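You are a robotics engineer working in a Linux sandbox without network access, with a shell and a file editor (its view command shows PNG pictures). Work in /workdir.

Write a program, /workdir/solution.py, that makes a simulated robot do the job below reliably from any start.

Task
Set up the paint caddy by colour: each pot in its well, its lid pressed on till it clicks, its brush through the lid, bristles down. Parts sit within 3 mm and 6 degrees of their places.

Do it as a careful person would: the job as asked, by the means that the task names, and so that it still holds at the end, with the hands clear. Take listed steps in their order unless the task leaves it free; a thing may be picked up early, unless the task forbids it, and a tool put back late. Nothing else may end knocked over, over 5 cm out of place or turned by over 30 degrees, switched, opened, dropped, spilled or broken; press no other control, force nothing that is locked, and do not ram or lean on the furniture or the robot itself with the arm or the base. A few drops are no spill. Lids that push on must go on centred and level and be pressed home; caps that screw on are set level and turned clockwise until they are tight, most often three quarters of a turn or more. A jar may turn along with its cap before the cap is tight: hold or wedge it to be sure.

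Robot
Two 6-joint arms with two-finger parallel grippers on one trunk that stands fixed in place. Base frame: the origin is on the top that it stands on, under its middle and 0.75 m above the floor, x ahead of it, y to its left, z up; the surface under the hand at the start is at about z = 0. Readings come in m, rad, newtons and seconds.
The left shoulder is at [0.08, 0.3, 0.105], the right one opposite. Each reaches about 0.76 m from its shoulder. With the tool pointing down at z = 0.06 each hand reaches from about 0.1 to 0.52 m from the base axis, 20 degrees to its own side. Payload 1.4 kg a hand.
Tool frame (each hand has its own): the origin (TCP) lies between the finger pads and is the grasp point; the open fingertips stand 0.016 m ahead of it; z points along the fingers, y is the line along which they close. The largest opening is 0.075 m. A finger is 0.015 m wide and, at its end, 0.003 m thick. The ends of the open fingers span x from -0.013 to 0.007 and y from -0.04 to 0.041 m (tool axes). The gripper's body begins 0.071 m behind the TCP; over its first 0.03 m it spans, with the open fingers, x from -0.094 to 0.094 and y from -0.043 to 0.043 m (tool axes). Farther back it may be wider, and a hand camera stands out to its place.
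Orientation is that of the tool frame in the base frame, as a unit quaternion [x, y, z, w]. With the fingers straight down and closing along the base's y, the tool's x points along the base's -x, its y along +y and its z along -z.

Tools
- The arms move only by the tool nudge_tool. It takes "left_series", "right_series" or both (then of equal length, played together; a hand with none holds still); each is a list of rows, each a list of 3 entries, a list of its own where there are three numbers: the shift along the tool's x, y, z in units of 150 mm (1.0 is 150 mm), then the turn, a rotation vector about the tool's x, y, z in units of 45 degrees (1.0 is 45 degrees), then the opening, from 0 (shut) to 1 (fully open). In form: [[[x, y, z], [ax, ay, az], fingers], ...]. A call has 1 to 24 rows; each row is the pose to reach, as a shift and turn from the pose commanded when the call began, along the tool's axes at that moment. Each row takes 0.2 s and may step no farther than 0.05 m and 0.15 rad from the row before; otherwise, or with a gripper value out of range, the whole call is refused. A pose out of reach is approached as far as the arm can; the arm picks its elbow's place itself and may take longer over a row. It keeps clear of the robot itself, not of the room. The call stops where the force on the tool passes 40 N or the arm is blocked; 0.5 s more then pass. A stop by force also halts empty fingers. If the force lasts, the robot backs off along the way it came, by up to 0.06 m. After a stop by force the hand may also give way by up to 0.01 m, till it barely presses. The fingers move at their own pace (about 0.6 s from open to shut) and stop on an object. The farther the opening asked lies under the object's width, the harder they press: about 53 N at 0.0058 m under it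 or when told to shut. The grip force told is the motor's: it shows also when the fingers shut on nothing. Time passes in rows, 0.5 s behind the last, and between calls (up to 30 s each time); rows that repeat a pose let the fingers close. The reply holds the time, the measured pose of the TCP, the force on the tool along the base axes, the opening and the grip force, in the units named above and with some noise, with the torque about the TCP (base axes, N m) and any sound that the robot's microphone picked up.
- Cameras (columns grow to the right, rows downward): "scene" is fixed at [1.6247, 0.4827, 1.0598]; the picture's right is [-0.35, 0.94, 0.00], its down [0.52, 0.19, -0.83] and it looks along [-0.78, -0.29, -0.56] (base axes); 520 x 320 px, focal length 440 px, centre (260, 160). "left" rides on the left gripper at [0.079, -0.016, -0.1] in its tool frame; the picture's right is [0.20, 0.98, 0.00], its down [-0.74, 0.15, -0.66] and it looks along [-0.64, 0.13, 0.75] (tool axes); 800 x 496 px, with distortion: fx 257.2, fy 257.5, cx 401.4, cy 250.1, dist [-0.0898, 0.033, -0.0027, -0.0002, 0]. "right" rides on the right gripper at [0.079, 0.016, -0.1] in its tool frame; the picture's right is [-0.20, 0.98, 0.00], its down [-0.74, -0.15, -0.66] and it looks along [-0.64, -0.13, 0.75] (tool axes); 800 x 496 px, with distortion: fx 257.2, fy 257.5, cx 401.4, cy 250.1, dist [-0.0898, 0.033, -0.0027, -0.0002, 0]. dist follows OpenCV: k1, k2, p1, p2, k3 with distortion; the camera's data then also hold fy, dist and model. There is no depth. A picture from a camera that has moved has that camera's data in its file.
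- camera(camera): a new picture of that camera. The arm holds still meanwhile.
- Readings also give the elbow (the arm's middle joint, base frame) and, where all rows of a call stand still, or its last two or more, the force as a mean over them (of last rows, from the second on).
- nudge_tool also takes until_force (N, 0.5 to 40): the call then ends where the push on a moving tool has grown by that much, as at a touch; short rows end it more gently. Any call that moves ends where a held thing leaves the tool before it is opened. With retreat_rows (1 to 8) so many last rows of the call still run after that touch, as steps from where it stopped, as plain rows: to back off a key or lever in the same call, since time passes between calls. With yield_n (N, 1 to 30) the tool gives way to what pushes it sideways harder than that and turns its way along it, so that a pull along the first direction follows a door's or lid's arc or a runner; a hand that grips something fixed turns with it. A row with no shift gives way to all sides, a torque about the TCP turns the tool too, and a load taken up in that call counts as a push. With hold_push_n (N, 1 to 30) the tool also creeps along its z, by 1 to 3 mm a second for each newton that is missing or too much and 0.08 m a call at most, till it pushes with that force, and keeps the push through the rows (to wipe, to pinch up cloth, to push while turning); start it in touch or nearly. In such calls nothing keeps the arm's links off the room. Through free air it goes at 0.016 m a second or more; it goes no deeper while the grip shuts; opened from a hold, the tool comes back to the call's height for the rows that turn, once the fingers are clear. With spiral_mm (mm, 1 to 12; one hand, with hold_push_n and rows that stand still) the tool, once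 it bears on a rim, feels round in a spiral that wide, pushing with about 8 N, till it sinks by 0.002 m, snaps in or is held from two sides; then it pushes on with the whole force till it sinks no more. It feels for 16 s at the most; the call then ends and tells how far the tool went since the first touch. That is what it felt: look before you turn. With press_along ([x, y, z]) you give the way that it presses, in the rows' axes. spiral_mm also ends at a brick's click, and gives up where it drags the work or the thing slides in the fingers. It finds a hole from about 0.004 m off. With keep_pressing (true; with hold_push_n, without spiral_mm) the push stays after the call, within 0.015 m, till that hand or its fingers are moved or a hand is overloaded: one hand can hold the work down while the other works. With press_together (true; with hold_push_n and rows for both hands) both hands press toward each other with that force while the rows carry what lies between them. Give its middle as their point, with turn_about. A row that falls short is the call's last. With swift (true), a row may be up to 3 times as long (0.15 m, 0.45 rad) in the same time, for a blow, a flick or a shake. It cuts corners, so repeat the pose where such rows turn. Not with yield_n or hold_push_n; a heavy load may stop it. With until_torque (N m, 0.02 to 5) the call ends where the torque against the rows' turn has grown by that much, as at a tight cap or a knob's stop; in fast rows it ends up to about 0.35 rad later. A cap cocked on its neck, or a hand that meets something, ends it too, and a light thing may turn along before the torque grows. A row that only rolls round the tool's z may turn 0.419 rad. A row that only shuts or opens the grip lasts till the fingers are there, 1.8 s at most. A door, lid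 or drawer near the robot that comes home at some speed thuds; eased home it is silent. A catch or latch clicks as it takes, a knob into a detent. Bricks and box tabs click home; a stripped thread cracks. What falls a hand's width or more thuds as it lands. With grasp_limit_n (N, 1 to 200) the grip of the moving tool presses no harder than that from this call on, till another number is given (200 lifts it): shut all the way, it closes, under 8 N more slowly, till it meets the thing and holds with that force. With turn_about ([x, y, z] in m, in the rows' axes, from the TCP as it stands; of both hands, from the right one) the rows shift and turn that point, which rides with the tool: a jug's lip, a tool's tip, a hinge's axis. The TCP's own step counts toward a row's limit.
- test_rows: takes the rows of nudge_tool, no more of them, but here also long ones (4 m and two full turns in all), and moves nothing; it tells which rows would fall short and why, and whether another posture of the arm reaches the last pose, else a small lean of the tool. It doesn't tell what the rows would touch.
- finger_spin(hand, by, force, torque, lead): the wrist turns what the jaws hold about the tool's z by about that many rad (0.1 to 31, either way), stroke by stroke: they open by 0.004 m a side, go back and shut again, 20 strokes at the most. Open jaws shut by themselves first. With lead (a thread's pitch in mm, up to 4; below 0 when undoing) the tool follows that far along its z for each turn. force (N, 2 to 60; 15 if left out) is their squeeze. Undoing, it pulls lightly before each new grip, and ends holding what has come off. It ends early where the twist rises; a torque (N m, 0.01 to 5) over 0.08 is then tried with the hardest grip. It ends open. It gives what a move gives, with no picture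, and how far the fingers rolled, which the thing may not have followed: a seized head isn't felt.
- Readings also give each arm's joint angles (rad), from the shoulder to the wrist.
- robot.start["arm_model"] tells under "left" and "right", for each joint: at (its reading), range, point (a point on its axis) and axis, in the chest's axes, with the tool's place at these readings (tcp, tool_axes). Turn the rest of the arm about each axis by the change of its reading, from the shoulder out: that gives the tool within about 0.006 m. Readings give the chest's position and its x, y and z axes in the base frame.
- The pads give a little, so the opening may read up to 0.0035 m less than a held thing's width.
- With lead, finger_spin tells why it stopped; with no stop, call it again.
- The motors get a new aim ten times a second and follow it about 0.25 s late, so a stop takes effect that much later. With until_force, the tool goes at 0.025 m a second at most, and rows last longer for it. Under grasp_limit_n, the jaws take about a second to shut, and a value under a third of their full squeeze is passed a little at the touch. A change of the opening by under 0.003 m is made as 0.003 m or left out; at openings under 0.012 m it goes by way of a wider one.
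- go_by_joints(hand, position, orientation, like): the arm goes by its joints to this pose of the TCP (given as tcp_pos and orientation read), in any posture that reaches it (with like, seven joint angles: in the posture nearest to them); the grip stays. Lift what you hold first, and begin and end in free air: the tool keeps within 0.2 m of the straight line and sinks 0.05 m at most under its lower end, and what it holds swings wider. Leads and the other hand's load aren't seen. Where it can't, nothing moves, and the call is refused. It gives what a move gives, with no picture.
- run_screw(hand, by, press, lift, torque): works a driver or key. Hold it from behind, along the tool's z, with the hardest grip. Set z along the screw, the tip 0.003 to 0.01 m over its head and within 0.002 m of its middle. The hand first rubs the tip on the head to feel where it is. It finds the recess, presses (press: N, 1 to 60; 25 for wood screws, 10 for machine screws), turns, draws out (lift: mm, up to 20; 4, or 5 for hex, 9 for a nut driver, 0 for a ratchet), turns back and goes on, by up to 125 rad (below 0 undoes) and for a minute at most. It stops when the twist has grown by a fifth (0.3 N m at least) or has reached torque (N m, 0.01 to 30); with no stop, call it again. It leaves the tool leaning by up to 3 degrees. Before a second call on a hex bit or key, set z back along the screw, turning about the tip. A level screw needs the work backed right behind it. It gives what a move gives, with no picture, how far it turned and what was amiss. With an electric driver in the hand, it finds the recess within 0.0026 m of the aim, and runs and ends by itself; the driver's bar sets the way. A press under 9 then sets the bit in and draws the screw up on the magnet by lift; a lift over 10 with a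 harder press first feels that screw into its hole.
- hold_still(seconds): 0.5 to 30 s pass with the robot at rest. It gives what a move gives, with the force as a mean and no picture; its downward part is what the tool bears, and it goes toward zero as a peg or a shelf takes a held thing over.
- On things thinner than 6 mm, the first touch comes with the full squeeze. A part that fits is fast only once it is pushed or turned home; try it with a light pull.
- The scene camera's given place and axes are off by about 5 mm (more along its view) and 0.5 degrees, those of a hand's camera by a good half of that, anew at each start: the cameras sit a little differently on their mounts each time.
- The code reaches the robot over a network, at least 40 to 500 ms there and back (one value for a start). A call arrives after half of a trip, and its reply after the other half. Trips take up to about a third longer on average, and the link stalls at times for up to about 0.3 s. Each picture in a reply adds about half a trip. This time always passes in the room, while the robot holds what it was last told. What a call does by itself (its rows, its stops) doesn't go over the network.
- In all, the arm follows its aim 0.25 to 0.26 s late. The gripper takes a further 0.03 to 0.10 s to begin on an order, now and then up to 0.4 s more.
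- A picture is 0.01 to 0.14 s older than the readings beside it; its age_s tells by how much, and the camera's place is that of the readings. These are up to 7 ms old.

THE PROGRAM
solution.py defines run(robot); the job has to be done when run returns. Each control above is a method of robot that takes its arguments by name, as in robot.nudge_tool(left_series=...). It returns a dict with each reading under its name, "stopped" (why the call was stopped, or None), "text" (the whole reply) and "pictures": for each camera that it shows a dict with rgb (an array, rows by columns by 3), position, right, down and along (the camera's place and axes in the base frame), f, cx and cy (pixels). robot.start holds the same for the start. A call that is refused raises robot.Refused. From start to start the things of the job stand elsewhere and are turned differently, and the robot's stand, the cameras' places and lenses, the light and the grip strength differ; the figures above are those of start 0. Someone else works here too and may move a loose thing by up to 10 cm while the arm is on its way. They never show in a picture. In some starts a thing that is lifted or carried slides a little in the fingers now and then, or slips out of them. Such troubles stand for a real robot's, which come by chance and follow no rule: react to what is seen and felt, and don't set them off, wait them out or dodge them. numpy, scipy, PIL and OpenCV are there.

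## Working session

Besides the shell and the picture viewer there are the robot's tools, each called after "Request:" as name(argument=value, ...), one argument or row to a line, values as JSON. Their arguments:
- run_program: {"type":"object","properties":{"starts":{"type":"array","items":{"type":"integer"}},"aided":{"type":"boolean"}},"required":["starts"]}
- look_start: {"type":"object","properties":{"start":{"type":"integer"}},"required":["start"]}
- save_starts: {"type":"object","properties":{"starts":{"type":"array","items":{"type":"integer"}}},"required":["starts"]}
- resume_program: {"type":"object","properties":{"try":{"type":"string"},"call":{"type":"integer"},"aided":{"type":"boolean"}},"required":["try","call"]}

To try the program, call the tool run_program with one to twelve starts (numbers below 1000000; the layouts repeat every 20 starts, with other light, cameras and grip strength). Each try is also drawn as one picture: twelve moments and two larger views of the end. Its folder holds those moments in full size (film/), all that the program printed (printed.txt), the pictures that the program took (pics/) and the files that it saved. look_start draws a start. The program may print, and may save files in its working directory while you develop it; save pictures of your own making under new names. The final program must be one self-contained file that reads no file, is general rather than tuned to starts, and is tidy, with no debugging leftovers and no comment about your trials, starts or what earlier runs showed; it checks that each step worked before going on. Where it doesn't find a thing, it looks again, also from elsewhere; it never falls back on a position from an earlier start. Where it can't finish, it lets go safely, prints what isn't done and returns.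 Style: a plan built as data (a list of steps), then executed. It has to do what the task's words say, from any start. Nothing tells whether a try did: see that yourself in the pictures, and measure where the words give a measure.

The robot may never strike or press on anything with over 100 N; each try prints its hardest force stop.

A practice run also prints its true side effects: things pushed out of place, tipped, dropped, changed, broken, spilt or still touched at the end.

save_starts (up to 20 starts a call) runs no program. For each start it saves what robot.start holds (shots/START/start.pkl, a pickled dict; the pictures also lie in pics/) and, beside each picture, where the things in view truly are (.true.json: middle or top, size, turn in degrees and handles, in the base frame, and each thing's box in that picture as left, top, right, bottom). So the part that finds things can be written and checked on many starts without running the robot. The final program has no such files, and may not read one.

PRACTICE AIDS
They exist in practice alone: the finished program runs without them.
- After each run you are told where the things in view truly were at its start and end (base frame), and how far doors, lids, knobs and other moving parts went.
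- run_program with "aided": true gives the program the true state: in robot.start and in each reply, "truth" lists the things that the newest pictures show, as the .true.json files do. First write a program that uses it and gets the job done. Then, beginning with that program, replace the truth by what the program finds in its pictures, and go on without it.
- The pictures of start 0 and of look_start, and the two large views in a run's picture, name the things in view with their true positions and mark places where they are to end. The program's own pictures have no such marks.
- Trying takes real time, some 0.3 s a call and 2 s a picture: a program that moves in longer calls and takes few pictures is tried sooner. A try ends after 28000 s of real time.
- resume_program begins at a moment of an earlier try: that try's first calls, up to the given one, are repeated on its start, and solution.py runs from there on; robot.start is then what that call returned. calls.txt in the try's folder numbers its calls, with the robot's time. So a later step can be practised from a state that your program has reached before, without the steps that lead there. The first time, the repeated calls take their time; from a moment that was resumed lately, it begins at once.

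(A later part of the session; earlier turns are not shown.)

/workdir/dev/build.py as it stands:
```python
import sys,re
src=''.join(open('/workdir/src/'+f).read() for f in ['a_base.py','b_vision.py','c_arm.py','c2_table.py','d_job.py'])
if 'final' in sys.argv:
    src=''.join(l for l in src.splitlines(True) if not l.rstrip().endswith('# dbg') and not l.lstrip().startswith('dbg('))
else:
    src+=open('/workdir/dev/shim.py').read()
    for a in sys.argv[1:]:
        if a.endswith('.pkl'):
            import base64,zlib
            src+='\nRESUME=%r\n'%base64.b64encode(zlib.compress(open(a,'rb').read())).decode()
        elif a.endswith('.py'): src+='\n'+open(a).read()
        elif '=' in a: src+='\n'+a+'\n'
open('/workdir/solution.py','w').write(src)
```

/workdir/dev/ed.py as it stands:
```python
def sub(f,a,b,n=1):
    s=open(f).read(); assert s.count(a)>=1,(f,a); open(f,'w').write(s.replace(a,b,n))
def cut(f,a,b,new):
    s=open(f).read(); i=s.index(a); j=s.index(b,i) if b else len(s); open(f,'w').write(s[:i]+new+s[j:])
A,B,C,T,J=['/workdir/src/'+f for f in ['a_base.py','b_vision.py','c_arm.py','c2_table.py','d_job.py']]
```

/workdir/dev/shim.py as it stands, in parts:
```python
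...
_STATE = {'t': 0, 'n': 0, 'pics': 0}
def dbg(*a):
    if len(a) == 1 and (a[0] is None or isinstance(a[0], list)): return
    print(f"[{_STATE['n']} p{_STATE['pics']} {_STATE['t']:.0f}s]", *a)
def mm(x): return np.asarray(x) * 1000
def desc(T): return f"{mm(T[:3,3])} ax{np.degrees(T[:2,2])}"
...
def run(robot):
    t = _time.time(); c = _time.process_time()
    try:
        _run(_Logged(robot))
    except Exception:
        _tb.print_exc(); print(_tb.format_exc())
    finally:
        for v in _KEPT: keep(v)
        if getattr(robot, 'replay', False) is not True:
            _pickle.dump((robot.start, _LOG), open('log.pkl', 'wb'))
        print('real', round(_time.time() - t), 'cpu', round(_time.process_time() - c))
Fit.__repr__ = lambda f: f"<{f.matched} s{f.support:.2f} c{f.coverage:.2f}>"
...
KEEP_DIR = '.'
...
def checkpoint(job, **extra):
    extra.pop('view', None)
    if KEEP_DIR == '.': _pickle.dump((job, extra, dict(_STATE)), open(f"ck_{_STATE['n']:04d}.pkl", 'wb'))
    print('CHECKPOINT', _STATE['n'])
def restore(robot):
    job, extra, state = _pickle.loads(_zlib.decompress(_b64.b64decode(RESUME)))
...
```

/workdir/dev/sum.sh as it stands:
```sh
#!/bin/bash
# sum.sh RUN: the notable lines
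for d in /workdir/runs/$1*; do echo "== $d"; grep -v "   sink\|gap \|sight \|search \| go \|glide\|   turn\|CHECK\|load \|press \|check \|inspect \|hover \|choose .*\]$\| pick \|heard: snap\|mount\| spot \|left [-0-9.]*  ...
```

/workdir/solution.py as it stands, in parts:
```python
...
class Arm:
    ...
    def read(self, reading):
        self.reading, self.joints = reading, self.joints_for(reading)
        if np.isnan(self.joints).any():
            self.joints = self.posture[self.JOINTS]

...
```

```bash
cd /workdir && python3 - <<'EOF'
s=open('dev/shim.py').read()
s=s.replace('''    print(f"[{_STATE['n']} p{_STATE['pics']} {_STATE['t']:.0f}s]", *a)
''','''    print(f"[{_STATE['n']} p{_STATE['pics']} {_STATE['t']:.0f}s]", *a, file=_OUT[0] if _OUT else None, flush=True)
_OUT = []
''')
s=s.replace('''    t = _time.time(); c = _time.process_time()
''','''    t = _time.time(); c = _time.process_time()
    if getattr(robot, 'replay', False) is not True: _OUT.append(open('dbg.txt', 'w'))
''')
s=s.replace('''    if KEEP_DIR == '.': _pickle.dump((job, extra, dict(_STATE)), open(f"ck_{_STATE['n']:04d}.pkl", 'wb'))
    print('CHECKPOINT', _STATE['n'])
''','''    if KEEP_DIR == '.': _pickle.dump((job, extra, dict(_STATE)), open(f"ck_{_STATE['n']:04d}.pkl", 'wb'))
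    dbg('CHECKPOINT', _STATE['n'])
''')
s=s.replace("round(_time.process_time() - c))","round(_time.process_time() - c), 'sim', round(_STATE['t']))")
open('dev/shim.py','w').write(s)
s=open('dev/sum.sh').read().replace('printed.txt','dbg.txt'); open('dev/sum.sh','w').write(s)
EOF
export OMP_NUM_THREADS=1; python3 dev/build.py final && python3 -m py_compile solution.py && awk 'length>120{print FILENAME": "FNR": "length}' solution.py; python3 -m pyflakes solution.py 2>&1 | head; wc solution.py; python3 dev/build.py; cat dev/mocks.sh; timeout 550 bash dev/mocks.sh 10 3 2>&1 | tail -20 | cut -c1-200
```

```text
solution.py: 707: 122
solution.py: 1282: 121
python3.13: No module named pyflakes
 1451  8874 74939 solution.py
#!/bin/bash
# mocks.sh N N ...: mock runs, two at a time -> /tmp/m/N.txt
cp /workdir/solution.py /tmp/sol_mock.py; mkdir -p /tmp/m
printf '%s\n' "$@" | xargs -P2 -I{} sh -c 'OMP_NUM_THREADS=1 SOL=/tmp/sol_mock.py timeout 400 python3 /workdir/dev/mock.py {} > /tmp/m/{}.txt 2>&1'
for n in "$@"; do echo "$n: $(grep -c relay /tmp/m/$n.txt) relays, $(grep -c 'MOCK HIT' /tmp/m/$n.txt) hits, $(grep -c TROUBLE /tmp/m/$n.txt) troubles, maxcost $(grep -o 'cost [0-9.inf]*' /tmp/m/$n.txt | cut -c6- | sort -g | tail -1) $(grep 'MOCK END' /tmp/m/$n.txt | cut -c1-120)"; done
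10: 0 relays, 0 hits, 0 troubles, maxcost 11.4 MOCK END t=647 pics=92 bad: 0 []
3: 0 relays, 0 hits, 0 troubles, maxcost inf MOCK END t=615 pics=88 bad: 1 ['blue brush [-258.4 -206.1  -12. ] ax[0. 0.]']
```

```bash
cd /workdir && grep -n -E "blue brush|choose.*brush" /tmp/m/3.txt | cut -c1-220 | head -20; tail -5 /tmp/m/3.txt | cut -c1-200; grep -E "choose.*brush" runs/009_start3/printed.txt | cut -c1-200; sed -n '707p;1282p' <(python3 dev/build.py final; cat solution.py); python3 dev/build.py
```

```text
49:[33 p12 69s] search blue brush [ 176. -308.    9.] [0.  0.  1.  0.  0.  0.7 0.  0.  0.  0.  0.  1. ] -> [ 176.4 -310.5    8.8] ax[-0.   0.1] <107 s0.99 c1.00>
476:[348 p60 459s] choose green brush [ 247.8 -200.     8.8] ax[-0.1 -0.1] right cost 5.0 tilt 35.0 yaw 38.0  [ 434.2 -189.1   21. ]
516:[378 p65 489s] choose blue brush [ 176.4 -310.5    8.8] ax[-0.   0.1] left cost inf tilt 5.0 yaw -180.0  [ 434.2 -101.3   21. ]
517:[378 p65 489s] choose purple brush [ 249.8 -101.6    8.9] ax[-0.1  0.1] right cost 6.7 tilt 35.0 yaw 82.0  [434.3 -13.2  21. ]
556:[407 p70 520s] choose red brush [249.6 -50.9   8.8] ax[-0.1 -0. ] right cost 4.7 tilt 30.0 yaw 53.0  [ 346.2 -189.    21. ]
596:[437 p75 549s] choose orange brush [ 249.6 -152.1    8.8] ax[-0.1  0.1] right cost 4.7 tilt 30.0 yaw 38.0  [ 346.1 -100.8   21. ]
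636:[467 p80 577s] choose yellow brush [251.2  -0.    8.9] ax[-0.1 -0. ] right cost 5.0 tilt 35.0 yaw 60.0  [346.2 -13.1  21. ]
683:[499 p86 607s] choose blue brush [ 176.4 -310.5    8.8] ax[-0.   0.1] left cost inf tilt 5.0 yaw -180.0  [ 434.2 -101.3   21. ]
691:[501 p87 609s] choose blue brush [ 176.4 -310.5    8.8] ax[-0.   0.1] left cost inf tilt 5.0 yaw -180.0  [ 434.2 -101.3   21. ]
700:Not done: blue brush.
702:MOCK END t=615 pics=88 bad: 1 ['blue brush [-258.4 -206.1  -12. ] ax[0. 0.]']
[503 p88 610s] verify purple brush <44 s1.00 c0.58>
[503 p88 610s] go right 2 [[295.0, -130.0, 209.0], [305.0, -414.0, 210.0]]
Not done: blue brush.
real 65 cpu 63 sim 615
MOCK END t=615 pics=88 bad: 1 ['blue brush [-258.4 -206.1  -12. ] ax[0. 0.]']
[405 p56 611s] choose yellow brush [ 268.2 -153.4    9.8] ax[ 0. -0.] right cost 4.9 tilt 30.0 yaw 45.0  [ 429.3 -209.1   21. ]
[408 p57 617s] choose yellow brush [ 245.4 -148.7    8.4] ax[ 0. -0.] right cost 5.5 tilt 30.0 yaw 75.0  [ 429.3 -209.1   21. ]
[438 p60 650s] choose yellow brush [ 434.9 -208.8   21.1] ax[-4.2 -0.7] right cost 4.9 tilt 30.0 yaw 15.0  [ 429.3 -209.1   21. ]
[443 p62 656s] choose yellow brush [ 432.9 -212.8   21. ] ax[-3.   2.1] right cost 5.0 tilt 30.0 yaw 15.0  [ 429.3 -209.1   21. ]
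[473 p65 688s] choose orange brush [244.7 -47.4   8.7] ax[ 0. -0.] right cost 5.4 tilt 30.0 yaw 75.0  [ 429.5 -121.9   21. ]
[502 p68 722s] choose red brush [ 246.  -198.7    7.5] ax[ 0. -0.] right cost 6.6 tilt 35.0 yaw 7.0  [428.7 -32.5  21. ]
[529 p71 754s] choose purple brush [244.2 -98.8   8.8] ax[ 0. -0.] right cost 4.7 tilt 30.0 yaw 45.0  [ 342.4 -210.5   21. ]
[559 p74 787s] choose purple brush [ 345.8 -211.1   21.1] ax[-3.6  0.9] right cost 4.7 tilt 30.0 yaw 22.0  [ 342.4 -210.5   21. ]
[587 p77 817s] choose blue brush [244.4   2.4   8.8] ax[ 0. -0.] right cost 4.8 tilt 30.0 yaw 60.0  [ 341.  -122.1   21. ]
[615 p80 849s] choose green brush [ 244.7 -248.2    8.4] ax[-0. -0.] right cost 4.9 tilt 30.0 yaw 15.0  [340.6 -33.2  21. ]
        azimuth, radius, height, swing, tilt = np.array(list(itertools.product(azimuths, radii, heights, turns, tilts))).T
        """Bring the held part upright above a place, and measure it there; gives the tool's pose for putting it down."""
```

```bash
cd /workdir && grep -n -i "brush" dev/mock.py | head -12 | cut -c1-220; python3 - <<'EOF'
exec(open('dev/ed.py').read())
sub(C,'''        azimuth, radius, height, swing, tilt = np.array(list(itertools.product(azimuths, radii, heights, turns, tilts))).T
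''','''        mixes = itertools.product(azimuths, radii, heights, turns, tilts)
        azimuth, radius, height, swing, tilt = np.transpose(list(mixes))
''')
sub(J,'"""Bring the held part upright above a place, and measure it there; gives the tool\'s pose for putting it down."""','"""Bring the held part upright above a place and measure it there; gives the tool\'s pose to put it down."""')
EOF
python3 dev/build.py; python3 -m py_compile solution.py
```

```text
10:by=[t['centre'][1] for t in tr if 'brush' in t['name']]
11:cc=cad[0]['centre'] if cad else [.39 if [t for t in tr if "brush" in t["name"]][0]["centre"][0]<.3 else .26,np.mean(by),0]
21:SL=[t.frame.copy() for t in things if t.kind=='brush']
42:            if t.kind=='brush' and inw and d<.03: return SEAT['brush'] if d<.008 else MOUTH['brush']
70:                            if t.kind=='brush': m=m+(-.045,0,0); ax=np.r_[0,np.sign(ax[0]),0]
114:            if t.kind=='brush' and z<.03 and lean(t.frame)<20: prof=[(.0052,(.069 if z<.012 else .077)-z)]+prof[1:]
```

Request:
run_program(
  starts=[110,100,103,111,105,109,113,108,112,114,116,119],
)

```text
start 110: the program ran to its end; ended at 942 s after 623 calls; force stops 0; side effects: none; picture: runs/015_start110/film.png
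truly, at the start (base frame, m): non-spill pot middle [0.373, 0.315, 0.037], turned 0.0 degrees; stubby brush middle [0.25, -0.05, 0.084], turned 0.0 degrees; non-spill pot middle [0.209, 0.287, 0.037], turned -4.0 degrees; stubby brush middle [0.25, 0.1, 0.084], turned 0.0 degrees; non-spill pot middle [0.446, 0.333, 0.037], turned 147.0 degrees; stubby brush middle [0.25, 0.0, 0.084], turned 0.0 degrees; non-spill pot middle [0.373, 0.23, 0.037], turned 0.0 degrees; stubby brush middle [0.25, -0.1, 0.084], turned 0.0 degrees; non-spill pot middle [0.461, 0.23, 0.037], turned 0.0 degrees; stubby brush middle [0.25, 0.15, 0.084], turned 0.0 degrees; non-spill pot middle [0.285, 0.315, 0.037], turned 0.0 degrees; stubby brush middle [0.25, 0.05, 0.084], turned 0.0 degrees; funnel lid middle [0.373, -0.18, 0.017], turned 0.0 degrees; funnel lid middle [0.495, -0.29, 0.017], turned -107.0 degrees; funnel lid middle [0.224, -0.325, 0.017], turned 166.0 degrees; funnel lid middle [0.461, -0.18, 0.017], turned 0.0 degrees
truly, at the end (base frame, m): non-spill pot middle [0.434, 0.114, 0.045], turned -60.0 degrees; stubby brush middle [0.434, 0.114, 0.096], turned 30.0 degrees; non-spill pot middle [0.434, 0.025, 0.045], turned -70.0 degrees; stubby brush middle [0.434, 0.024, 0.096], turned -38.0 degrees; non-spill pot middle [0.433, -0.063, 0.045], turned 87.0 degrees; stubby brush middle [0.433, -0.064, 0.096], turned -51.0 degrees; non-spill pot middle [0.346, 0.115, 0.045], turned -36.0 degrees; stubby brush middle [0.345, 0.114, 0.096], turned 31.0 degrees; non-spill pot middle [0.347, 0.027, 0.045], turned -60.0 degrees; stubby brush middle [0.348, 0.026, 0.096], turned -8.0 degrees; non-spill pot middle [0.345, -0.062, 0.045], turned -66.0 degrees; stubby brush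 middle [0.345, -0.063, 0.096], turned -3.0 degrees; funnel lid middle [0.434, 0.114, 0.069], turned 8.0 degrees; funnel lid middle [0.434, 0.025, 0.069], turned -69.0 degrees; funnel lid middle [0.433, -0.063, 0.069], turned -126.0 degrees; funnel lid middle [0.346, 0.115, 0.069], turned 53.0 degrees
The caddy is set up.
real 1852 cpu 108 sim 941

start 100: the program ran to its end; ended at 920 s after 621 calls; force stops 0; side effects: none; picture: runs/015_start100/film.png
truly, at the start (base frame, m): non-spill pot middle [0.386, 0.325, 0.037], turned -76.0 degrees; stubby brush middle [0.25, -0.1, 0.084], turned 0.0 degrees; non-spill pot middle [0.199, 0.204, 0.037], turned -172.0 degrees; stubby brush middle [0.25, 0.05, 0.084], turned 0.0 degrees; non-spill pot middle [0.483, 0.292, 0.037], turned -147.0 degrees; stubby brush middle [0.25, -0.05, 0.084], turned 0.0 degrees; non-spill pot middle [0.357, 0.168, 0.037], turned 119.0 degrees; stubby brush middle [0.25, -0.15, 0.084], turned 0.0 degrees; non-spill pot middle [0.481, 0.172, 0.037], turned 15.0 degrees; stubby brush middle [0.25, 0.1, 0.084], turned 0.0 degrees; non-spill pot middle [0.309, 0.364, 0.037], turned 2.0 degrees; stubby brush middle [0.25, 0.0, 0.084], turned 0.0 degrees; funnel lid middle [0.373, -0.23, 0.017], turned 0.0 degrees; funnel lid middle [0.466, -0.361, 0.017], turned 45.0 degrees; funnel lid middle [0.208, -0.299, 0.017], turned 116.0 degrees; funnel lid middle [0.461, -0.23, 0.017], turned 0.0 degrees
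truly, at the end (base frame, m): non-spill pot middle [0.435, 0.064, 0.045], turned -113.0 degrees; stubby brush middle [0.435, 0.066, 0.096], turned 39.0 degrees; non-spill pot middle [0.434, -0.025, 0.045], turned 150.0 degrees; stubby brush middle [0.434, -0.026, 0.096], turned -43.0 degrees; non-spill pot middle [0.435, -0.112, 0.045], turned 170.0 degrees; stubby brush middle [0.434, -0.113, 0.096], turned -59.0 degrees; non-spill pot middle [0.347, 0.065, 0.045], turned 88.0 degrees; stubby brush middle [0.347, 0.066, 0.096], turned 15.0 degrees; non-spill pot middle [0.346, -0.025, 0.045], turned -37.0 degrees; stubby brush middle [0.345, -0.026, 0.096], turned -25.0 degrees; non-spill pot middle [0.347, -0.112, 0.045], turned -80.0 degrees; stubby brush middle [0.348, -0.111, 0.096], turned -31.0 degrees; funnel lid middle [0.435, 0.064, 0.069], turned 7.0 degrees; funnel lid middle [0.434, -0.025, 0.069], turned 82.0 degrees; funnel lid middle [0.435, -0.112, 0.069], turned 162.0 degrees; funnel lid middle [0.347, 0.065, 0.069], turned 60.0 degrees
The caddy is set up.
real 1805 cpu 100 sim 920

start 103: the program ran to its end; ended at 1025 s after 621 calls; force stops 0; side effects: none; picture: runs/015_start103/film.png
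truly, at the start (base frame, m): non-spill pot middle [0.383, 0.148, 0.037], turned 85.0 degrees; stubby brush middle [0.247, -0.201, 0.084], turned 3.0 degrees; non-spill pot middle [0.284, 0.08, 0.037], turned 0.0 degrees; stubby brush middle [0.248, -0.051, 0.084], turned 5.0 degrees; non-spill pot middle [0.501, 0.153, 0.037], turned 119.0 degrees; stubby brush middle [0.248, -0.151, 0.084], turned 3.0 degrees; non-spill pot middle [0.361, 0.065, 0.037], turned 106.0 degrees; stubby brush middle [0.247, -0.251, 0.084], turned -13.0 degrees; non-spill pot middle [0.459, 0.079, 0.037], turned 0.0 degrees; stubby brush middle [0.249, -0.001, 0.084], turned 3.0 degrees; non-spill pot middle [0.236, 0.162, 0.037], turned 153.0 degrees; stubby brush middle [0.248, -0.101, 0.084], turned 2.0 degrees; funnel lid middle [0.372, -0.33, 0.017], turned 0.0 degrees; funnel lid middle [0.499, -0.419, 0.017], turned 160.0 degrees; funnel lid middle [0.258, -0.451, 0.017], turned 73.0 degrees; funnel lid middle [0.46, -0.33, 0.017], turned 0.0 degrees
truly, at the end (base frame, m): non-spill pot middle [0.434, -0.037, 0.045], turned 93.0 degrees; stubby brush middle [0.434, -0.037, 0.096], turned 33.0 degrees; non-spill pot middle [0.433, -0.125, 0.045], turned -30.0 degrees; stubby brush middle [0.434, -0.125, 0.096], turned -49.0 degrees; non-spill pot middle [0.433, -0.214, 0.045], turned 29.0 degrees; stubby brush middle [0.432, -0.215, 0.096], turned -58.0 degrees; non-spill pot middle [0.345, -0.036, 0.045], turned 99.0 degrees; stubby brush middle [0.344, -0.037, 0.096], turned 17.0 degrees; non-spill pot middle [0.345, -0.126, 0.045], turned -38.0 degrees; stubby brush middle [0.344, -0.126, 0.096], turned -28.0 degrees; non-spill pot middle [0.345, -0.213, 0.045], turned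 100.0 degrees; stubby brush middle [0.345, -0.214, 0.096], turned -27.0 degrees; funnel lid middle [0.434, -0.037, 0.069], turned 38.0 degrees; funnel lid middle [0.433, -0.125, 0.069], turned -154.0 degrees; funnel lid middle [0.433, -0.214, 0.069], turned 125.0 degrees; funnel lid middle [0.345, -0.036, 0.069], turned 68.0 degrees
orange pot: it isn't seen where it was
The caddy is set up.
real 1870 cpu 106 sim 1024

start 111: the program ran to its end; ended at 841 s after 604 calls; force stops 0; side effects: none; picture: runs/015_start111/film.png
truly, at the start (base frame, m): non-spill pot middle [0.417, 0.194, 0.037], turned -177.0 degrees; stubby brush middle [0.25, -0.15, 0.084], turned 0.0 degrees; non-spill pot middle [0.285, 0.13, 0.037], turned 0.0 degrees; stubby brush middle [0.25, 0.0, 0.084], turned 0.0 degrees; non-spill pot middle [0.516, 0.281, 0.035], turned -178.0 degrees; stubby brush middle [0.25, -0.1, 0.084], turned 0.0 degrees; non-spill pot middle [0.373, 0.13, 0.037], turned 0.0 degrees; stubby brush middle [0.25, -0.2, 0.084], turned 0.0 degrees; non-spill pot middle [0.461, 0.13, 0.037], turned 0.0 degrees; stubby brush middle [0.25, 0.05, 0.084], turned 0.0 degrees; non-spill pot middle [0.241, 0.218, 0.037], turned -176.0 degrees; stubby brush middle [0.25, -0.05, 0.084], turned 0.0 degrees; funnel lid middle [0.373, -0.28, 0.017], turned 0.0 degrees; funnel lid middle [0.473, -0.384, 0.017], turned 68.0 degrees; funnel lid middle [0.196, -0.343, 0.017], turned -35.0 degrees; funnel lid middle [0.461, -0.28, 0.017], turned 0.0 degrees
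truly, at the end (base frame, m): non-spill pot middle [0.435, 0.014, 0.045], turned -132.0 degrees; stubby brush middle [0.435, 0.013, 0.096], turned 28.0 degrees; non-spill pot middle [0.433, -0.075, 0.045], turned -23.0 degrees; stubby brush middle [0.432, -0.076, 0.096], turned -50.0 degrees; non-spill pot middle [0.435, -0.163, 0.045], turned 131.0 degrees; stubby brush middle [0.435, -0.164, 0.096], turned -59.0 degrees; non-spill pot middle [0.346, 0.013, 0.045], turned -25.0 degrees; stubby brush middle [0.346, 0.012, 0.096], turned 25.0 degrees; non-spill pot middle [0.345, -0.075, 0.045], turned -47.0 degrees; stubby brush middle [0.345, -0.076, 0.096], turned -23.0 degrees; non-spill pot middle [0.346, -0.162, 0.045], turned 110.0 degrees; stubby brush middle [0.346, -0.162, 0.096], turned -29.0 degrees; funnel lid middle [0.435, 0.014, 0.069], turned 0.0 degrees; funnel lid middle [0.433, -0.075, 0.069], turned 97.0 degrees; funnel lid middle [0.435, -0.163, 0.069], turned 41.0 degrees; funnel lid middle [0.346, 0.013, 0.069], turned 67.0 degrees
The caddy is set up.
real 1665 cpu 103 sim 841

start 105: the program ran to its end; ended at 751 s after 580 calls; force stops 0; side effects: none; picture: runs/015_start105/film.png
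truly, at the start (base frame, m): non-spill pot middle [0.301, 0.126, 0.037], turned -22.0 degrees; stubby brush middle [0.249, -0.251, 0.084], turned -14.0 degrees; non-spill pot middle [0.186, -0.021, 0.037], turned 37.0 degrees; stubby brush middle [0.249, -0.101, 0.084], turned 0.0 degrees; non-spill pot middle [0.46, 0.115, 0.037], turned 0.0 degrees; stubby brush middle [0.249, -0.201, 0.084], turned 0.0 degrees; non-spill pot middle [0.343, 0.003, 0.037], turned 80.0 degrees; stubby brush middle [0.249, -0.3, 0.084], turned -2.0 degrees; non-spill pot middle [0.46, 0.03, 0.037], turned 0.0 degrees; stubby brush middle [0.249, -0.051, 0.084], turned 0.0 degrees; non-spill pot middle [0.216, 0.163, 0.037], turned -148.0 degrees; stubby brush middle [0.249, -0.15, 0.084], turned 0.0 degrees; funnel lid middle [0.385, -0.367, 0.017], turned 177.0 degrees; funnel lid middle [0.495, -0.504, 0.017], turned -27.0 degrees; funnel lid middle [0.239, -0.515, 0.017], turned 80.0 degrees; funnel lid middle [0.46, -0.38, 0.017], turned 0.0 degrees
truly, at the end (base frame, m): non-spill pot middle [0.434, -0.086, 0.045], turned -54.0 degrees; stubby brush middle [0.434, -0.087, 0.096], turned 10.0 degrees; non-spill pot middle [0.433, -0.175, 0.045], turned -61.0 degrees; stubby brush middle [0.434, -0.175, 0.096], turned -61.0 degrees; non-spill pot middle [0.433, -0.263, 0.045], turned -66.0 degrees; stubby brush middle [0.434, -0.263, 0.096], turned 0.0 degrees; non-spill pot middle [0.346, -0.086, 0.045], turned 73.0 degrees; stubby brush middle [0.347, -0.086, 0.096], turned 36.0 degrees; non-spill pot middle [0.345, -0.176, 0.045], turned -31.0 degrees; stubby brush middle [0.345, -0.175, 0.096], turned -29.0 degrees; non-spill pot middle [0.346, -0.263, 0.045], turned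 160.0 degrees; stubby brush middle [0.346, -0.263, 0.096], turned -30.0 degrees; funnel lid middle [0.434, -0.086, 0.069], turned -115.0 degrees; funnel lid middle [0.433, -0.175, 0.069], turned 26.0 degrees; funnel lid middle [0.433, -0.263, 0.069], turned 147.0 degrees; funnel lid middle [0.346, -0.086, 0.069], turned 77.0 degrees
The caddy is set up.
real 1512 cpu 93 sim 751

start 109: the program ran to its end; ended at 866 s after 691 calls; force stops 0; side effects: none; picture: runs/015_start109/film.png
truly, at the start (base frame, m): non-spill pot middle [0.378, 0.262, 0.037], turned -95.0 degrees; stubby brush middle [0.25, -0.15, 0.084], turned 0.0 degrees; non-spill pot middle [0.212, 0.129, 0.037], turned 117.0 degrees; stubby brush middle [0.25, 0.0, 0.084], turned 0.0 degrees; non-spill pot middle [0.463, 0.312, 0.037], turned -58.0 degrees; stubby brush middle [0.25, -0.1, 0.084], turned 0.0 degrees; non-spill pot middle [0.357, 0.104, 0.037], turned 104.0 degrees; stubby brush middle [0.25, -0.2, 0.084], turned 0.0 degrees; non-spill pot middle [0.451, 0.108, 0.037], turned -150.0 degrees; stubby brush middle [0.25, 0.05, 0.084], turned 0.0 degrees; non-spill pot middle [0.236, 0.225, 0.037], turned -143.0 degrees; stubby brush middle [0.25, -0.05, 0.084], turned 0.0 degrees; funnel lid middle [0.373, -0.28, 0.017], turned 0.0 degrees; funnel lid middle [0.461, -0.365, 0.017], turned 0.0 degrees; funnel lid middle [0.185, -0.367, 0.017], turned 111.0 degrees; funnel lid middle [0.461, -0.28, 0.017], turned 0.0 degrees
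truly, at the end (base frame, m): non-spill pot middle [0.434, 0.013, 0.045], turned -131.0 degrees; stubby brush middle [0.434, 0.013, 0.096], turned 27.0 degrees; non-spill pot middle [0.434, -0.075, 0.045], turned 80.0 degrees; stubby brush middle [0.434, -0.075, 0.096], turned -50.0 degrees; non-spill pot middle [0.434, -0.164, 0.045], turned -112.0 degrees; stubby brush middle [0.433, -0.164, 0.096], turned -60.0 degrees; non-spill pot middle [0.346, 0.015, 0.045], turned 112.0 degrees; stubby brush middle [0.346, 0.015, 0.096], turned 23.0 degrees; non-spill pot middle [0.345, -0.075, 0.045], turned -172.0 degrees; stubby brush middle [0.345, -0.075, 0.096], turned -23.0 degrees; non-spill pot middle [0.347, -0.163, 0.045], turned 135.0 degrees; stubby brush middle [0.347, -0.162, 0.096], turned -27.0 degrees; funnel lid middle [0.435, 0.013, 0.069], turned 38.0 degrees; funnel lid middle [0.434, -0.075, 0.069], turned 60.0 degrees; funnel lid middle [0.434, -0.164, 0.069], turned -174.0 degrees; funnel lid middle [0.346, 0.015, 0.069], turned 60.0 degrees
The caddy is set up.
real 1757 cpu 118 sim 866

start 113: the program ran to its end; ended at 965 s after 809 calls; force stops 0; side effects: none; picture: runs/015_start113/film.png
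truly, at the start (base frame, m): non-spill pot middle [0.32, 0.174, 0.037], turned 31.0 degrees; stubby brush middle [0.247, -0.201, 0.084], turned 3.0 degrees; non-spill pot middle [0.23, 0.057, 0.037], turned 170.0 degrees; stubby brush middle [0.248, -0.051, 0.084], turned 3.0 degrees; non-spill pot middle [0.446, 0.255, 0.037], turned 161.0 degrees; stubby brush middle [0.248, -0.151, 0.084], turned 2.0 degrees; non-spill pot middle [0.372, 0.079, 0.037], turned 0.0 degrees; stubby brush middle [0.247, -0.251, 0.084], turned -11.0 degrees; non-spill pot middle [0.487, 0.098, 0.037], turned -179.0 degrees; stubby brush middle [0.249, -0.001, 0.084], turned 2.0 degrees; non-spill pot middle [0.192, 0.164, 0.037], turned 142.0 degrees; stubby brush middle [0.248, -0.101, 0.084], turned 2.0 degrees; funnel lid middle [0.372, -0.33, 0.017], turned 0.0 degrees; funnel lid middle [0.489, -0.443, 0.017], turned -12.0 degrees; funnel lid middle [0.211, -0.484, 0.017], turned 95.0 degrees; funnel lid middle [0.46, -0.33, 0.017], turned 0.0 degrees
truly, at the end (base frame, m): non-spill pot middle [0.435, -0.037, 0.045], turned 1.0 degrees; stubby brush middle [0.436, -0.037, 0.096], turned 34.0 degrees; non-spill pot middle [0.434, -0.125, 0.045], turned 111.0 degrees; stubby brush middle [0.435, -0.125, 0.096], turned -66.0 degrees; non-spill pot middle [0.433, -0.213, 0.045], turned 128.0 degrees; stubby brush middle [0.432, -0.214, 0.096], turned -73.0 degrees; non-spill pot middle [0.346, -0.036, 0.045], turned -16.0 degrees; stubby brush middle [0.346, -0.036, 0.096], turned 20.0 degrees; non-spill pot middle [0.345, -0.124, 0.045], turned 144.0 degrees; stubby brush middle [0.345, -0.125, 0.096], turned -28.0 degrees; non-spill pot middle [0.346, -0.212, 0.045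], turned 120.0 degrees; stubby brush middle [0.346, -0.213, 0.096], turned -28.0 degrees; funnel lid middle [0.435, -0.037, 0.069], turned 75.0 degrees; funnel lid middle [0.434, -0.125, 0.069], turned 34.0 degrees; funnel lid middle [0.433, -0.213, 0.069], turned 164.0 degrees; funnel lid middle [0.346, -0.036, 0.069], turned 68.0 degrees
yellow brush: the fingers met something
yellow brush: the fingers met something
yellow brush: the fingers met something
yellow brush: the fingers met something
yellow brush: the fingers met something
yellow brush: the fingers met something
The caddy is set up.
real 1937 cpu 137 sim 964

start 108: the program ran to its end; ended at 780 s after 576 calls; force stops 0; side effects: none; picture: runs/015_start108/film.png
truly, at the start (base frame, m): non-spill pot middle [0.373, 0.215, 0.037], turned 0.0 degrees; stubby brush middle [0.25, -0.15, 0.084], turned 0.0 degrees; non-spill pot middle [0.185, 0.181, 0.037], turned -54.0 degrees; stubby brush middle [0.25, 0.0, 0.084], turned 0.0 degrees; non-spill pot middle [0.431, 0.288, 0.037], turned 115.0 degrees; stubby brush middle [0.25, -0.1, 0.084], turned 0.0 degrees; non-spill pot middle [0.373, 0.13, 0.037], turned 0.0 degrees; stubby brush middle [0.25, -0.2, 0.084], turned 0.0 degrees; non-spill pot middle [0.461, 0.13, 0.037], turned 0.0 degrees; stubby brush middle [0.25, 0.05, 0.084], turned 0.0 degrees; non-spill pot middle [0.269, 0.235, 0.037], turned -33.0 degrees; stubby brush middle [0.25, -0.05, 0.084], turned 0.0 degrees; funnel lid middle [0.373, -0.28, 0.017], turned 0.0 degrees; funnel lid middle [0.441, -0.4, 0.017], turned 59.0 degrees; funnel lid middle [0.224, -0.4, 0.017], turned 167.0 degrees; funnel lid middle [0.495, -0.271, 0.017], turned 127.0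 degrees
truly, at the end (base frame, m): non-spill pot middle [0.433, 0.014, 0.045], turned -9.0 degrees; stubby brush middle [0.433, 0.015, 0.096], turned 31.0 degrees; non-spill pot middle [0.434, -0.076, 0.045], turned -99.0 degrees; stubby brush middle [0.434, -0.076, 0.096], turned -52.0 degrees; non-spill pot middle [0.434, -0.163, 0.045], turned 92.0 degrees; stubby brush middle [0.434, -0.164, 0.096], turned -53.0 degrees; non-spill pot middle [0.346, 0.014, 0.045], turned -30.0 degrees; stubby brush middle [0.347, 0.015, 0.096], turned 15.0 degrees; non-spill pot middle [0.346, -0.074, 0.045], turned -46.0 degrees; stubby brush middle [0.345, -0.075, 0.096], turned -23.0 degrees; non-spill pot middle [0.347, -0.163, 0.045], turned -101.0 degrees; stubby brush middle [0.347, -0.164, 0.096], turned -29.0 degrees; funnel lid middle [0.433, 0.014, 0.069], turned 36.0 degrees; funnel lid middle [0.434, -0.076, 0.069], turned 96.0 degrees; funnel lid middle [0.434, -0.163, 0.069], turned -132.0 degrees; funnel lid middle [0.346, 0.014, 0.069], turned -164.0 degrees
The caddy is set up.
real 1564 cpu 88 sim 780

start 112: the program ran to its end; ended at 745 s after 585 calls; force stops 0; side effects: none; picture: runs/015_start112/film.png
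truly, at the start (base frame, m): non-spill pot middle [0.391, 0.265, 0.037], turned -161.0 degrees; stubby brush middle [0.25, -0.1, 0.084], turned 0.0 degrees; non-spill pot middle [0.207, 0.163, 0.037], turned -51.0 degrees; stubby brush middle [0.25, 0.05, 0.084], turned 0.0 degrees; non-spill pot middle [0.461, 0.265, 0.037], turned 0.0 degrees; stubby brush middle [0.25, -0.05, 0.084], turned 0.0 degrees; non-spill pot middle [0.373, 0.18, 0.037], turned 0.0 degrees; stubby brush middle [0.25, -0.15, 0.084], turned 0.0 degrees; non-spill pot middle [0.461, 0.18, 0.037], turned 0.0 degrees; stubby brush middle [0.25, 0.1, 0.084], turned 0.0 degrees; non-spill pot middle [0.233, 0.252, 0.037], turned 102.0 degrees; stubby brush middle [0.25, 0.0, 0.084], turned 0.0 degrees; funnel lid middle [0.387, -0.207, 0.017], turned 1.0 degrees; funnel lid middle [0.418, -0.41, 0.017], turned -24.0 degrees; funnel lid middle [0.256, -0.388, 0.017], turned 1.0 degrees; funnel lid middle [0.461, -0.23, 0.017], turned 0.0 degrees
truly, at the end (base frame, m): non-spill pot middle [0.434, 0.064, 0.045], turned 137.0 degrees; stubby brush middle [0.434, 0.063, 0.096], turned 30.0 degrees; non-spill pot middle [0.433, -0.025, 0.045], turned -12.0 degrees; stubby brush middle [0.432, -0.026, 0.096], turned -43.0 degrees; non-spill pot middle [0.433, -0.113, 0.045], turned -29.0 degrees; stubby brush middle [0.432, -0.112, 0.096], turned -58.0 degrees; non-spill pot middle [0.345, 0.064, 0.045], turned -39.0 degrees; stubby brush middle [0.345, 0.064, 0.096], turned 14.0 degrees; non-spill pot middle [0.345, -0.024, 0.045], turned -56.0 degrees; stubby brush middle [0.346, -0.025, 0.096], turned -23.0 degrees; non-spill pot middle [0.346, -0.112, 0.045], turned 11.0 degrees; stubby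 brush middle [0.346, -0.113, 0.096], turned -21.0 degrees; funnel lid middle [0.434, 0.064, 0.069], turned -8.0 degrees; funnel lid middle [0.433, -0.025, 0.069], turned 29.0 degrees; funnel lid middle [0.433, -0.113, 0.069], turned 46.0 degrees; funnel lid middle [0.345, 0.064, 0.069], turned 59.0 degrees
The caddy is set up.
real 1555 cpu 96 sim 744

start 114: the program ran to its end; ended at 970 s after 659 calls; force stops 0; side effects: none; picture: runs/015_start114/film.png
truly, at the start (base frame, m): non-spill pot middle [0.373, 0.215, 0.037], turned 0.0 degrees; stubby brush middle [0.25, -0.15, 0.084], turned 0.0 degrees; non-spill pot middle [0.209, 0.175, 0.037], turned 63.0 degrees; stubby brush middle [0.25, 0.0, 0.084], turned 0.0 degrees; non-spill pot middle [0.407, 0.306, 0.037], turned -171.0 degrees; stubby brush middle [0.25, -0.1, 0.084], turned 0.0 degrees; non-spill pot middle [0.373, 0.13, 0.037], turned 0.0 degrees; non-spill pot middle [0.461, 0.13, 0.037], turned 0.0 degrees; stubby brush middle [0.25, 0.05, 0.084], turned 0.0 degrees; non-spill pot middle [0.298, 0.192, 0.037], turned 146.0 degrees; stubby brush middle [0.25, -0.05, 0.084], turned 0.0 degrees; funnel lid middle [0.373, -0.28, 0.017], turned 0.0 degrees; funnel lid middle [0.469, -0.388, 0.017], turned -8.0 degrees; funnel lid middle [0.247, -0.438, 0.017], turned -82.0 degrees; funnel lid middle [0.461, -0.28, 0.017], turned 0.0 degrees; funnel lid middle [0.254, -0.299, 0.017], turned 127.0 degrees
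truly, at the end (base frame, m): non-spill pot middle [0.435, 0.014, 0.045], turned -16.0 degrees; stubby brush middle [0.435, 0.014, 0.096], turned 31.0 degrees; non-spill pot middle [0.434, -0.075, 0.045], turned 25.0 degrees; stubby brush middle [0.433, -0.076, 0.096], turned -51.0 degrees; non-spill pot middle [0.434, -0.163, 0.045], turned 144.0 degrees; stubby brush middle [0.435, -0.164, 0.096], turned -53.0 degrees; stubby brush middle [0.348, 0.014, 0.096], turned 5.0 degrees; non-spill pot middle [0.345, -0.075, 0.045], turned -47.0 degrees; non-spill pot middle [0.346, -0.163, 0.045], turned 92.0 degrees; funnel lid middle [0.435, 0.014, 0.069], turned 38.0 degrees; funnel lid middle [0.434, -0.075, 0.069], turned 39.0 degrees; funnel lid middle [0.434, -0.163, 0.069], turned -21.0 degrees; funnel lid middle [0.346, 0.014, 0.069], turned 68.0 degrees; funnel lid middle [0.345, -0.075, 0.069], turned -142.0 degrees; funnel lid middle [0.346, -0.163, 0.069], turned -111.0 degrees; paint pot board middle [0.335, -0.075, 0.035], turned -90.0 degrees
The caddy is set up.
real 1891 cpu 105 sim 970

start 116: the program ran to its end; ended at 763 s after 577 calls; force stops 0; side effects: none; picture: runs/015_start116/film.png
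truly, at the start (base frame, m): non-spill pot middle [0.427, 0.303, 0.037], turned 36.0 degrees; stubby brush middle [0.25, -0.15, 0.084], turned 0.0 degrees; non-spill pot middle [0.298, 0.131, 0.037], turned 45.0 degrees; stubby brush middle [0.25, 0.0, 0.084], turned 0.0 degrees; non-spill pot middle [0.461, 0.215, 0.037], turned 0.0 degrees; stubby brush middle [0.25, -0.1, 0.084], turned 0.0 degrees; non-spill pot middle [0.373, 0.13, 0.037], turned 0.0 degrees; stubby brush middle [0.25, -0.2, 0.084], turned 0.0 degrees; non-spill pot middle [0.461, 0.13, 0.037], turned 0.0 degrees; stubby brush middle [0.25, 0.05, 0.084], turned 0.0 degrees; non-spill pot middle [0.227, 0.269, 0.037], turned -35.0 degrees; stubby brush middle [0.25, -0.05, 0.084], turned 0.0 degrees; funnel lid middle [0.373, -0.28, 0.017], turned 0.0 degrees; funnel lid middle [0.455, -0.34, 0.017], turned 95.0 degrees; funnel lid middle [0.189, -0.359, 0.017], turned 106.0 degrees; funnel lid middle [0.471, -0.255, 0.017], turned -91.0 degrees
truly, at the end (base frame, m): non-spill pot middle [0.434, 0.013, 0.045], turned -1.0 degrees; stubby brush middle [0.435, 0.013, 0.096], turned -53.0 degrees; non-spill pot middle [0.434, -0.076, 0.045], turned 6.0 degrees; stubby brush middle [0.435, -0.077, 0.096], turned -51.0 degrees; non-spill pot middle [0.435, -0.163, 0.045], turned -14.0 degrees; stubby brush middle [0.436, -0.164, 0.096], turned -53.0 degrees; non-spill pot middle [0.347, 0.014, 0.045], turned -24.0 degrees; stubby brush middle [0.348, 0.013, 0.096], turned 23.0 degrees; non-spill pot middle [0.346, -0.076, 0.045], turned -46.0 degrees; stubby brush middle [0.346, -0.077, 0.096], turned -23.0 degrees; non-spill pot middle [0.347, -0.163, 0.045], turned -127.0 degrees; stubby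 brush middle [0.348, -0.163, 0.096], turned -22.0 degrees; funnel lid middle [0.434, 0.013, 0.069], turned 6.0 degrees; funnel lid middle [0.434, -0.076, 0.069], turned 102.0 degrees; funnel lid middle [0.435, -0.163, 0.069], turned 174.0 degrees; funnel lid middle [0.347, 0.014, 0.069], turned -99.0 degrees
orange pot: things have moved
The caddy is set up.
real 1574 cpu 102 sim 763

start 119: the program ran to its end; ended at 895 s after 616 calls; force stops 0; side effects: none; picture: runs/015_start119/film.png
truly, at the start (base frame, m): non-spill pot middle [0.42, 0.304, 0.037], turned -95.0 degrees; stubby brush middle [0.25, -0.15, 0.084], turned 0.0 degrees; stubby brush middle [0.25, 0.0, 0.084], turned 0.0 degrees; non-spill pot middle [0.456, 0.235, 0.037], turned -175.0 degrees; stubby brush middle [0.25, -0.1, 0.084], turned 0.0 degrees; non-spill pot middle [0.373, 0.13, 0.037], turned 0.0 degrees; stubby brush middle [0.25, -0.2, 0.084], turned 0.0 degrees; non-spill pot middle [0.461, 0.13, 0.037], turned 0.0 degrees; stubby brush middle [0.25, 0.05, 0.084], turned 0.0 degrees; non-spill pot middle [0.341, 0.314, 0.037], turned -87.0 degrees; stubby brush middle [0.25, -0.05, 0.084], turned 0.0 degrees; funnel lid middle [0.373, -0.28, 0.017], turned 0.0 degrees; funnel lid middle [0.461, -0.365, 0.017], turned 0.0 degrees; funnel lid middle [0.23, -0.367, 0.017], turned 18.0 degrees; funnel lid middle [0.461, -0.28, 0.017], turned 0.0 degrees; funnel lid middle [0.249, -0.258, 0.017], turned -34.0 degrees
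truly, at the end (base frame, m): non-spill pot middle [0.435, 0.014, 0.045], turned -134.0 degrees; stubby brush middle [0.435, 0.013, 0.096], turned 30.0 degrees; non-spill pot middle [0.435, -0.075, 0.045], turned 154.0 degrees; stubby brush middle [0.434, -0.075, 0.096], turned -50.0 degrees; non-spill pot middle [0.435, -0.162, 0.045], turned -159.0 degrees; stubby brush middle [0.436, -0.163, 0.096], turned -53.0 degrees; non-spill pot middle [0.346, 0.014, 0.045], turned -30.0 degrees; stubby brush middle [0.347, 0.013, 0.096], turned 15.0 degrees; non-spill pot middle [0.346, -0.075, 0.045], turned -47.0 degrees; stubby brush middle [0.345, -0.075, 0.096], turned -22.0 degrees; non-spill pot middle [0.347, -0.163, 0.045], turned -169.0 degrees; stubby brush middle [0.346, -0.164, 0.096], turned -30.0 degrees; funnel lid middle [0.435, 0.014, 0.069], turned 15.0 degrees; funnel lid middle [0.435, -0.075, 0.069], turned 68.0 degrees; funnel lid middle [0.435, -0.162, 0.069], turned 71.0 degrees; funnel lid middle [0.346, 0.014, 0.069], turned 60.0 degrees
The caddy is set up.
real 1732 cpu 98 sim 895
```

```bash
cd /workdir; ls runs/015_start113 | grep -v ck_; cat runs/015_start113/printed.txt; bash dev/sum.sh 015_start113 170 | tail -70
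```

```text
calls.txt
dbg.txt
film
film.png
log.pkl
pics
printed.txt
solution.py
yellow brush: the fingers met something
yellow brush: the fingers met something
yellow brush: the fingers met something
yellow brush: the fingers met something
yellow brush: the fingers met something
yellow brush: the fingers met something
The caddy is set up.
real 1937 cpu 137 sim 964
[484 p80 633s]    draw [-0.   0.3 25.3] [-0.5 -0.6  0. ] [-2.6 -1.4 -1.8]
[485 p80 634s]    draw [ 0.6  1.2 35. ] [-0.1  0.   0. ] [-2.9 -1.2 -1.6]
[486 p80 635s]    draw [ 0.7  1.2 42.4] [-0.2 -0.3  0. ] [-1.7 -1.1 -1.5]
[487 p80 636s]    draw [ 0.9  1.6 50.1] [-0.1 -0.1  0. ] [-2.2 -0.4 -2.5]
[488 p80 636s]    draw [ 1.   1.7 58.1] [-0.1 -0.3  0. ] [-2.6 -0.1 -0.9]
[489 p80 637s]    draw [ 1.7  1.6 66.4] [ 0.3 -0.7  0. ] [-3.6 -0.9 -3.4]
[493 p82 640s] near yellow brush [-2.6 -0.3 74.1] ax[1.3 0.6] 
[502 p83 648s] pause yellow brush [-0.  -0.6 21.7] ax[-0.2  0.2] 
[510 p84 655s] placed yellow brush True home False 
[512 p85 658s] TROUBLE None
[515 p86 662s] TROUBLE None
[531 p89 685s] near orange brush [-3.5  2.2 74.6] ax[1.3 0.5] 
[541 p90 694s] pause orange brush [ 0.8 -0.8 22. ] ax[-0.3 -0.2] 
[549 p91 701s] placed orange brush True home False 
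[560 p92 714s]    draw [0. 0. 0.] [0. 0. 0.] [-0.3  0.6 -1.8]
[561 p92 714s]    draw [-1.3 -0.9  3.4] [-1.3 -1.1  0. ] [-1.3  0.2 -2.5]
[562 p92 715s]    draw [ 1.4  0.5 15.5] [ 1.7 -0.2  0. ] [ 0.5 -0.6 -0.8]
[563 p92 716s]    draw [ 0.6  0.9 24.3] [ 1.1 -0.1  0. ] [-1.3 -0.8 -1. ]
[564 p92 717s]    draw [-0.9  2.2 33.4] [-0.3  0.9  0. ] [-2.6 -1.4 -1.3]
[565 p92 718s]    draw [-0.2  1.8 44. ] [ 0.6 -0.   0. ] [-2.4 -2.  -1.2]
[566 p92 718s]    draw [-0.8  1.5 52.9] [ 0.2 -0.6  0. ] [-3.6 -1.4 -3.6]
[567 p92 719s]    draw [-1.6  1.7 60.4] [-0.4 -0.8  0. ] [-2.4 -1.1 -2.2]
[568 p92 720s]    draw [-0.3  2.5 69. ] [ 1.  -0.3  0. ] [-1.8 -1.3 -2. ]
[572 p94 724s] near orange brush [-3.9  1.5 74.1] ax[1.3 0.4] 
[582 p95 732s] pause orange brush [ 0.  -0.6 22.1] ax[ 0.1 -0.1] 
[604 p99 758s] near red brush [-4.3 -0.7 70.3] ax[1.7 0.9] 
[615 p100 767s] pause red brush [-0.4 -0.3 22.3] ax[-0.2  0. ] 
[637 p104 792s] near purple brush [-3.3  0.5 77.4] ax[1.1 0.4] 
[646 p105 799s] pause purple brush [-0.6 -0.1 22.5] ax[-0.1 -0.1] 
[670 p109 826s] near blue brush [-3.9  1.  77.2] ax[1.1 0.3] 
[679 p110 833s] pause blue brush [ 0.6  0.1 22.3] ax[0.  0.1] 
[701 p114 859s] near green brush [-3.4 -0.5 76.1] ax[1.2 0.3] 
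[710 p115 866s] pause green brush [-0.3  0.1 21.7] ax[0.1 0.5] 
[719 p117 876s] verify red brush <65 s1.00 c0.86>
[719 p117 876s] verify orange brush <7 s1.00 c0.09>
[719 p117 876s] verify green brush <64 s1.00 c0.84>
[719 p117 876s] verify blue brush <59 s1.00 c0.77>
[719 p117 876s] verify purple brush <55 s1.00 c0.71>
[721 p118 880s] TROUBLE None
[724 p119 884s] TROUBLE None
[736 p120 897s]    draw [0. 0. 0.] [0. 0. 0.] [-2.1 -0.6 -2.5]
[737 p120 898s]    draw [-2.3  0.2  3.2] [-2.5  0.2  0. ] [-2.   0.4 -1.8]
[738 p120 898s]    draw [ 1.3  0.4 14.9] [0.7 0.6 0. ] [-2.2 -0.8 -1.8]
[739 p120 899s]    draw [ 1.6 -0.1 24.5] [0.7 0.2 0. ] [-2.5  0.5 -0.9]
[740 p120 900s]    draw [ 1.4 -0.3 32.5] [0.3 0.1 0. ] [-2.9  0.6 -2.3]
[741 p120 901s]    draw [ 1.5 -0.5 40. ] [ 0.1 -0.   0. ] [-3.5 -0.5 -3.4]
[742 p120 902s]    draw [ 2.4 -0.6 48.6] [ 0.7 -0.   0. ] [-2.2 -0.4 -1.8]
[743 p120 902s]    draw [ 2.8 -0.4 56.4] [0.8 0.3 0. ] [-2.9  0.  -1.6]
[744 p120 903s]    draw [ 1.3 -1.5 65.1] [-1.  -0.7  0. ] [-2.3 -1.3 -3. ]
[748 p122 906s] near yellow brush [-2.7  0.3 73.9] ax[ 1.4 -0.2] 
[759 p123 915s] pause yellow brush [-0.4 -0.3 20.4] ax[-0.2  0.1] 
[765 p124 921s] placed yellow brush True home False 
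[776 p125 933s]    draw [0. 0. 0.] [0. 0. 0.] [-1.   0.6 -1.7]
[777 p125 933s]    draw [-2.5 -0.8  2.3] [-2.4 -0.8  0. ] [-0.8 -0.1 -1.1]
[778 p125 934s]    draw [ 0.3 -0.3 13.2] [ 1.1 -0.2  0. ] [-0.1  0.6 -2.1]
[779 p125 935s]    draw [-0.7  0.2 21.9] [0.6 0.4 0. ] [-3.  -0.4 -1.7]
[780 p125 936s]    draw [-2.2 -0.3 31.3] [-0.3  0.1  0. ] [-1.1 -0.4 -2.3]
[781 p125 936s]    draw [-1.9 -0.2 41.6] [0.7 0.3 0. ] [-3.3 -0.5 -3.3]
[782 p125 937s]    draw [-3.1 -0.7 49.1] [-0.  -0.2  0. ] [-1.2 -0.8 -0.8]
[783 p125 938s]    draw [-2.7 -0.6 60. ] [1.  0.1 0. ] [-2.5  0.3 -1.9]
[784 p125 939s]    draw [-3.9 -0.9 68.7] [ 0.4 -0.1  0. ] [-2.1 -0.3 -2.4]
[788 p127 942s] near yellow brush [-3.2 -0.6 73.5] ax[1.2 0.6] 
[799 p128 951s] pause yellow brush [-0.6 -0.1 21.1] ax[0. 0.] 
[808 p130 960s] verify red brush <66 s1.00 c0.87>
[808 p130 960s] verify orange brush <11 s1.00 c0.14>
[808 p130 960s] verify yellow brush <10 s1.00 c0.13>
[808 p130 960s] verify green brush <65 s1.00 c0.84>
[808 p130 960s] verify blue brush <61 s1.00 c0.79>
[808 p130 960s] verify purple brush <55 s1.00 c0.71>
[34 p13 73s] choose yellow pot [440.7 259.2   6.4] ax[-0. -0.] left cost 13.3 tilt 15.0 yaw -7.0 relay [300.  60.   9.]
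```

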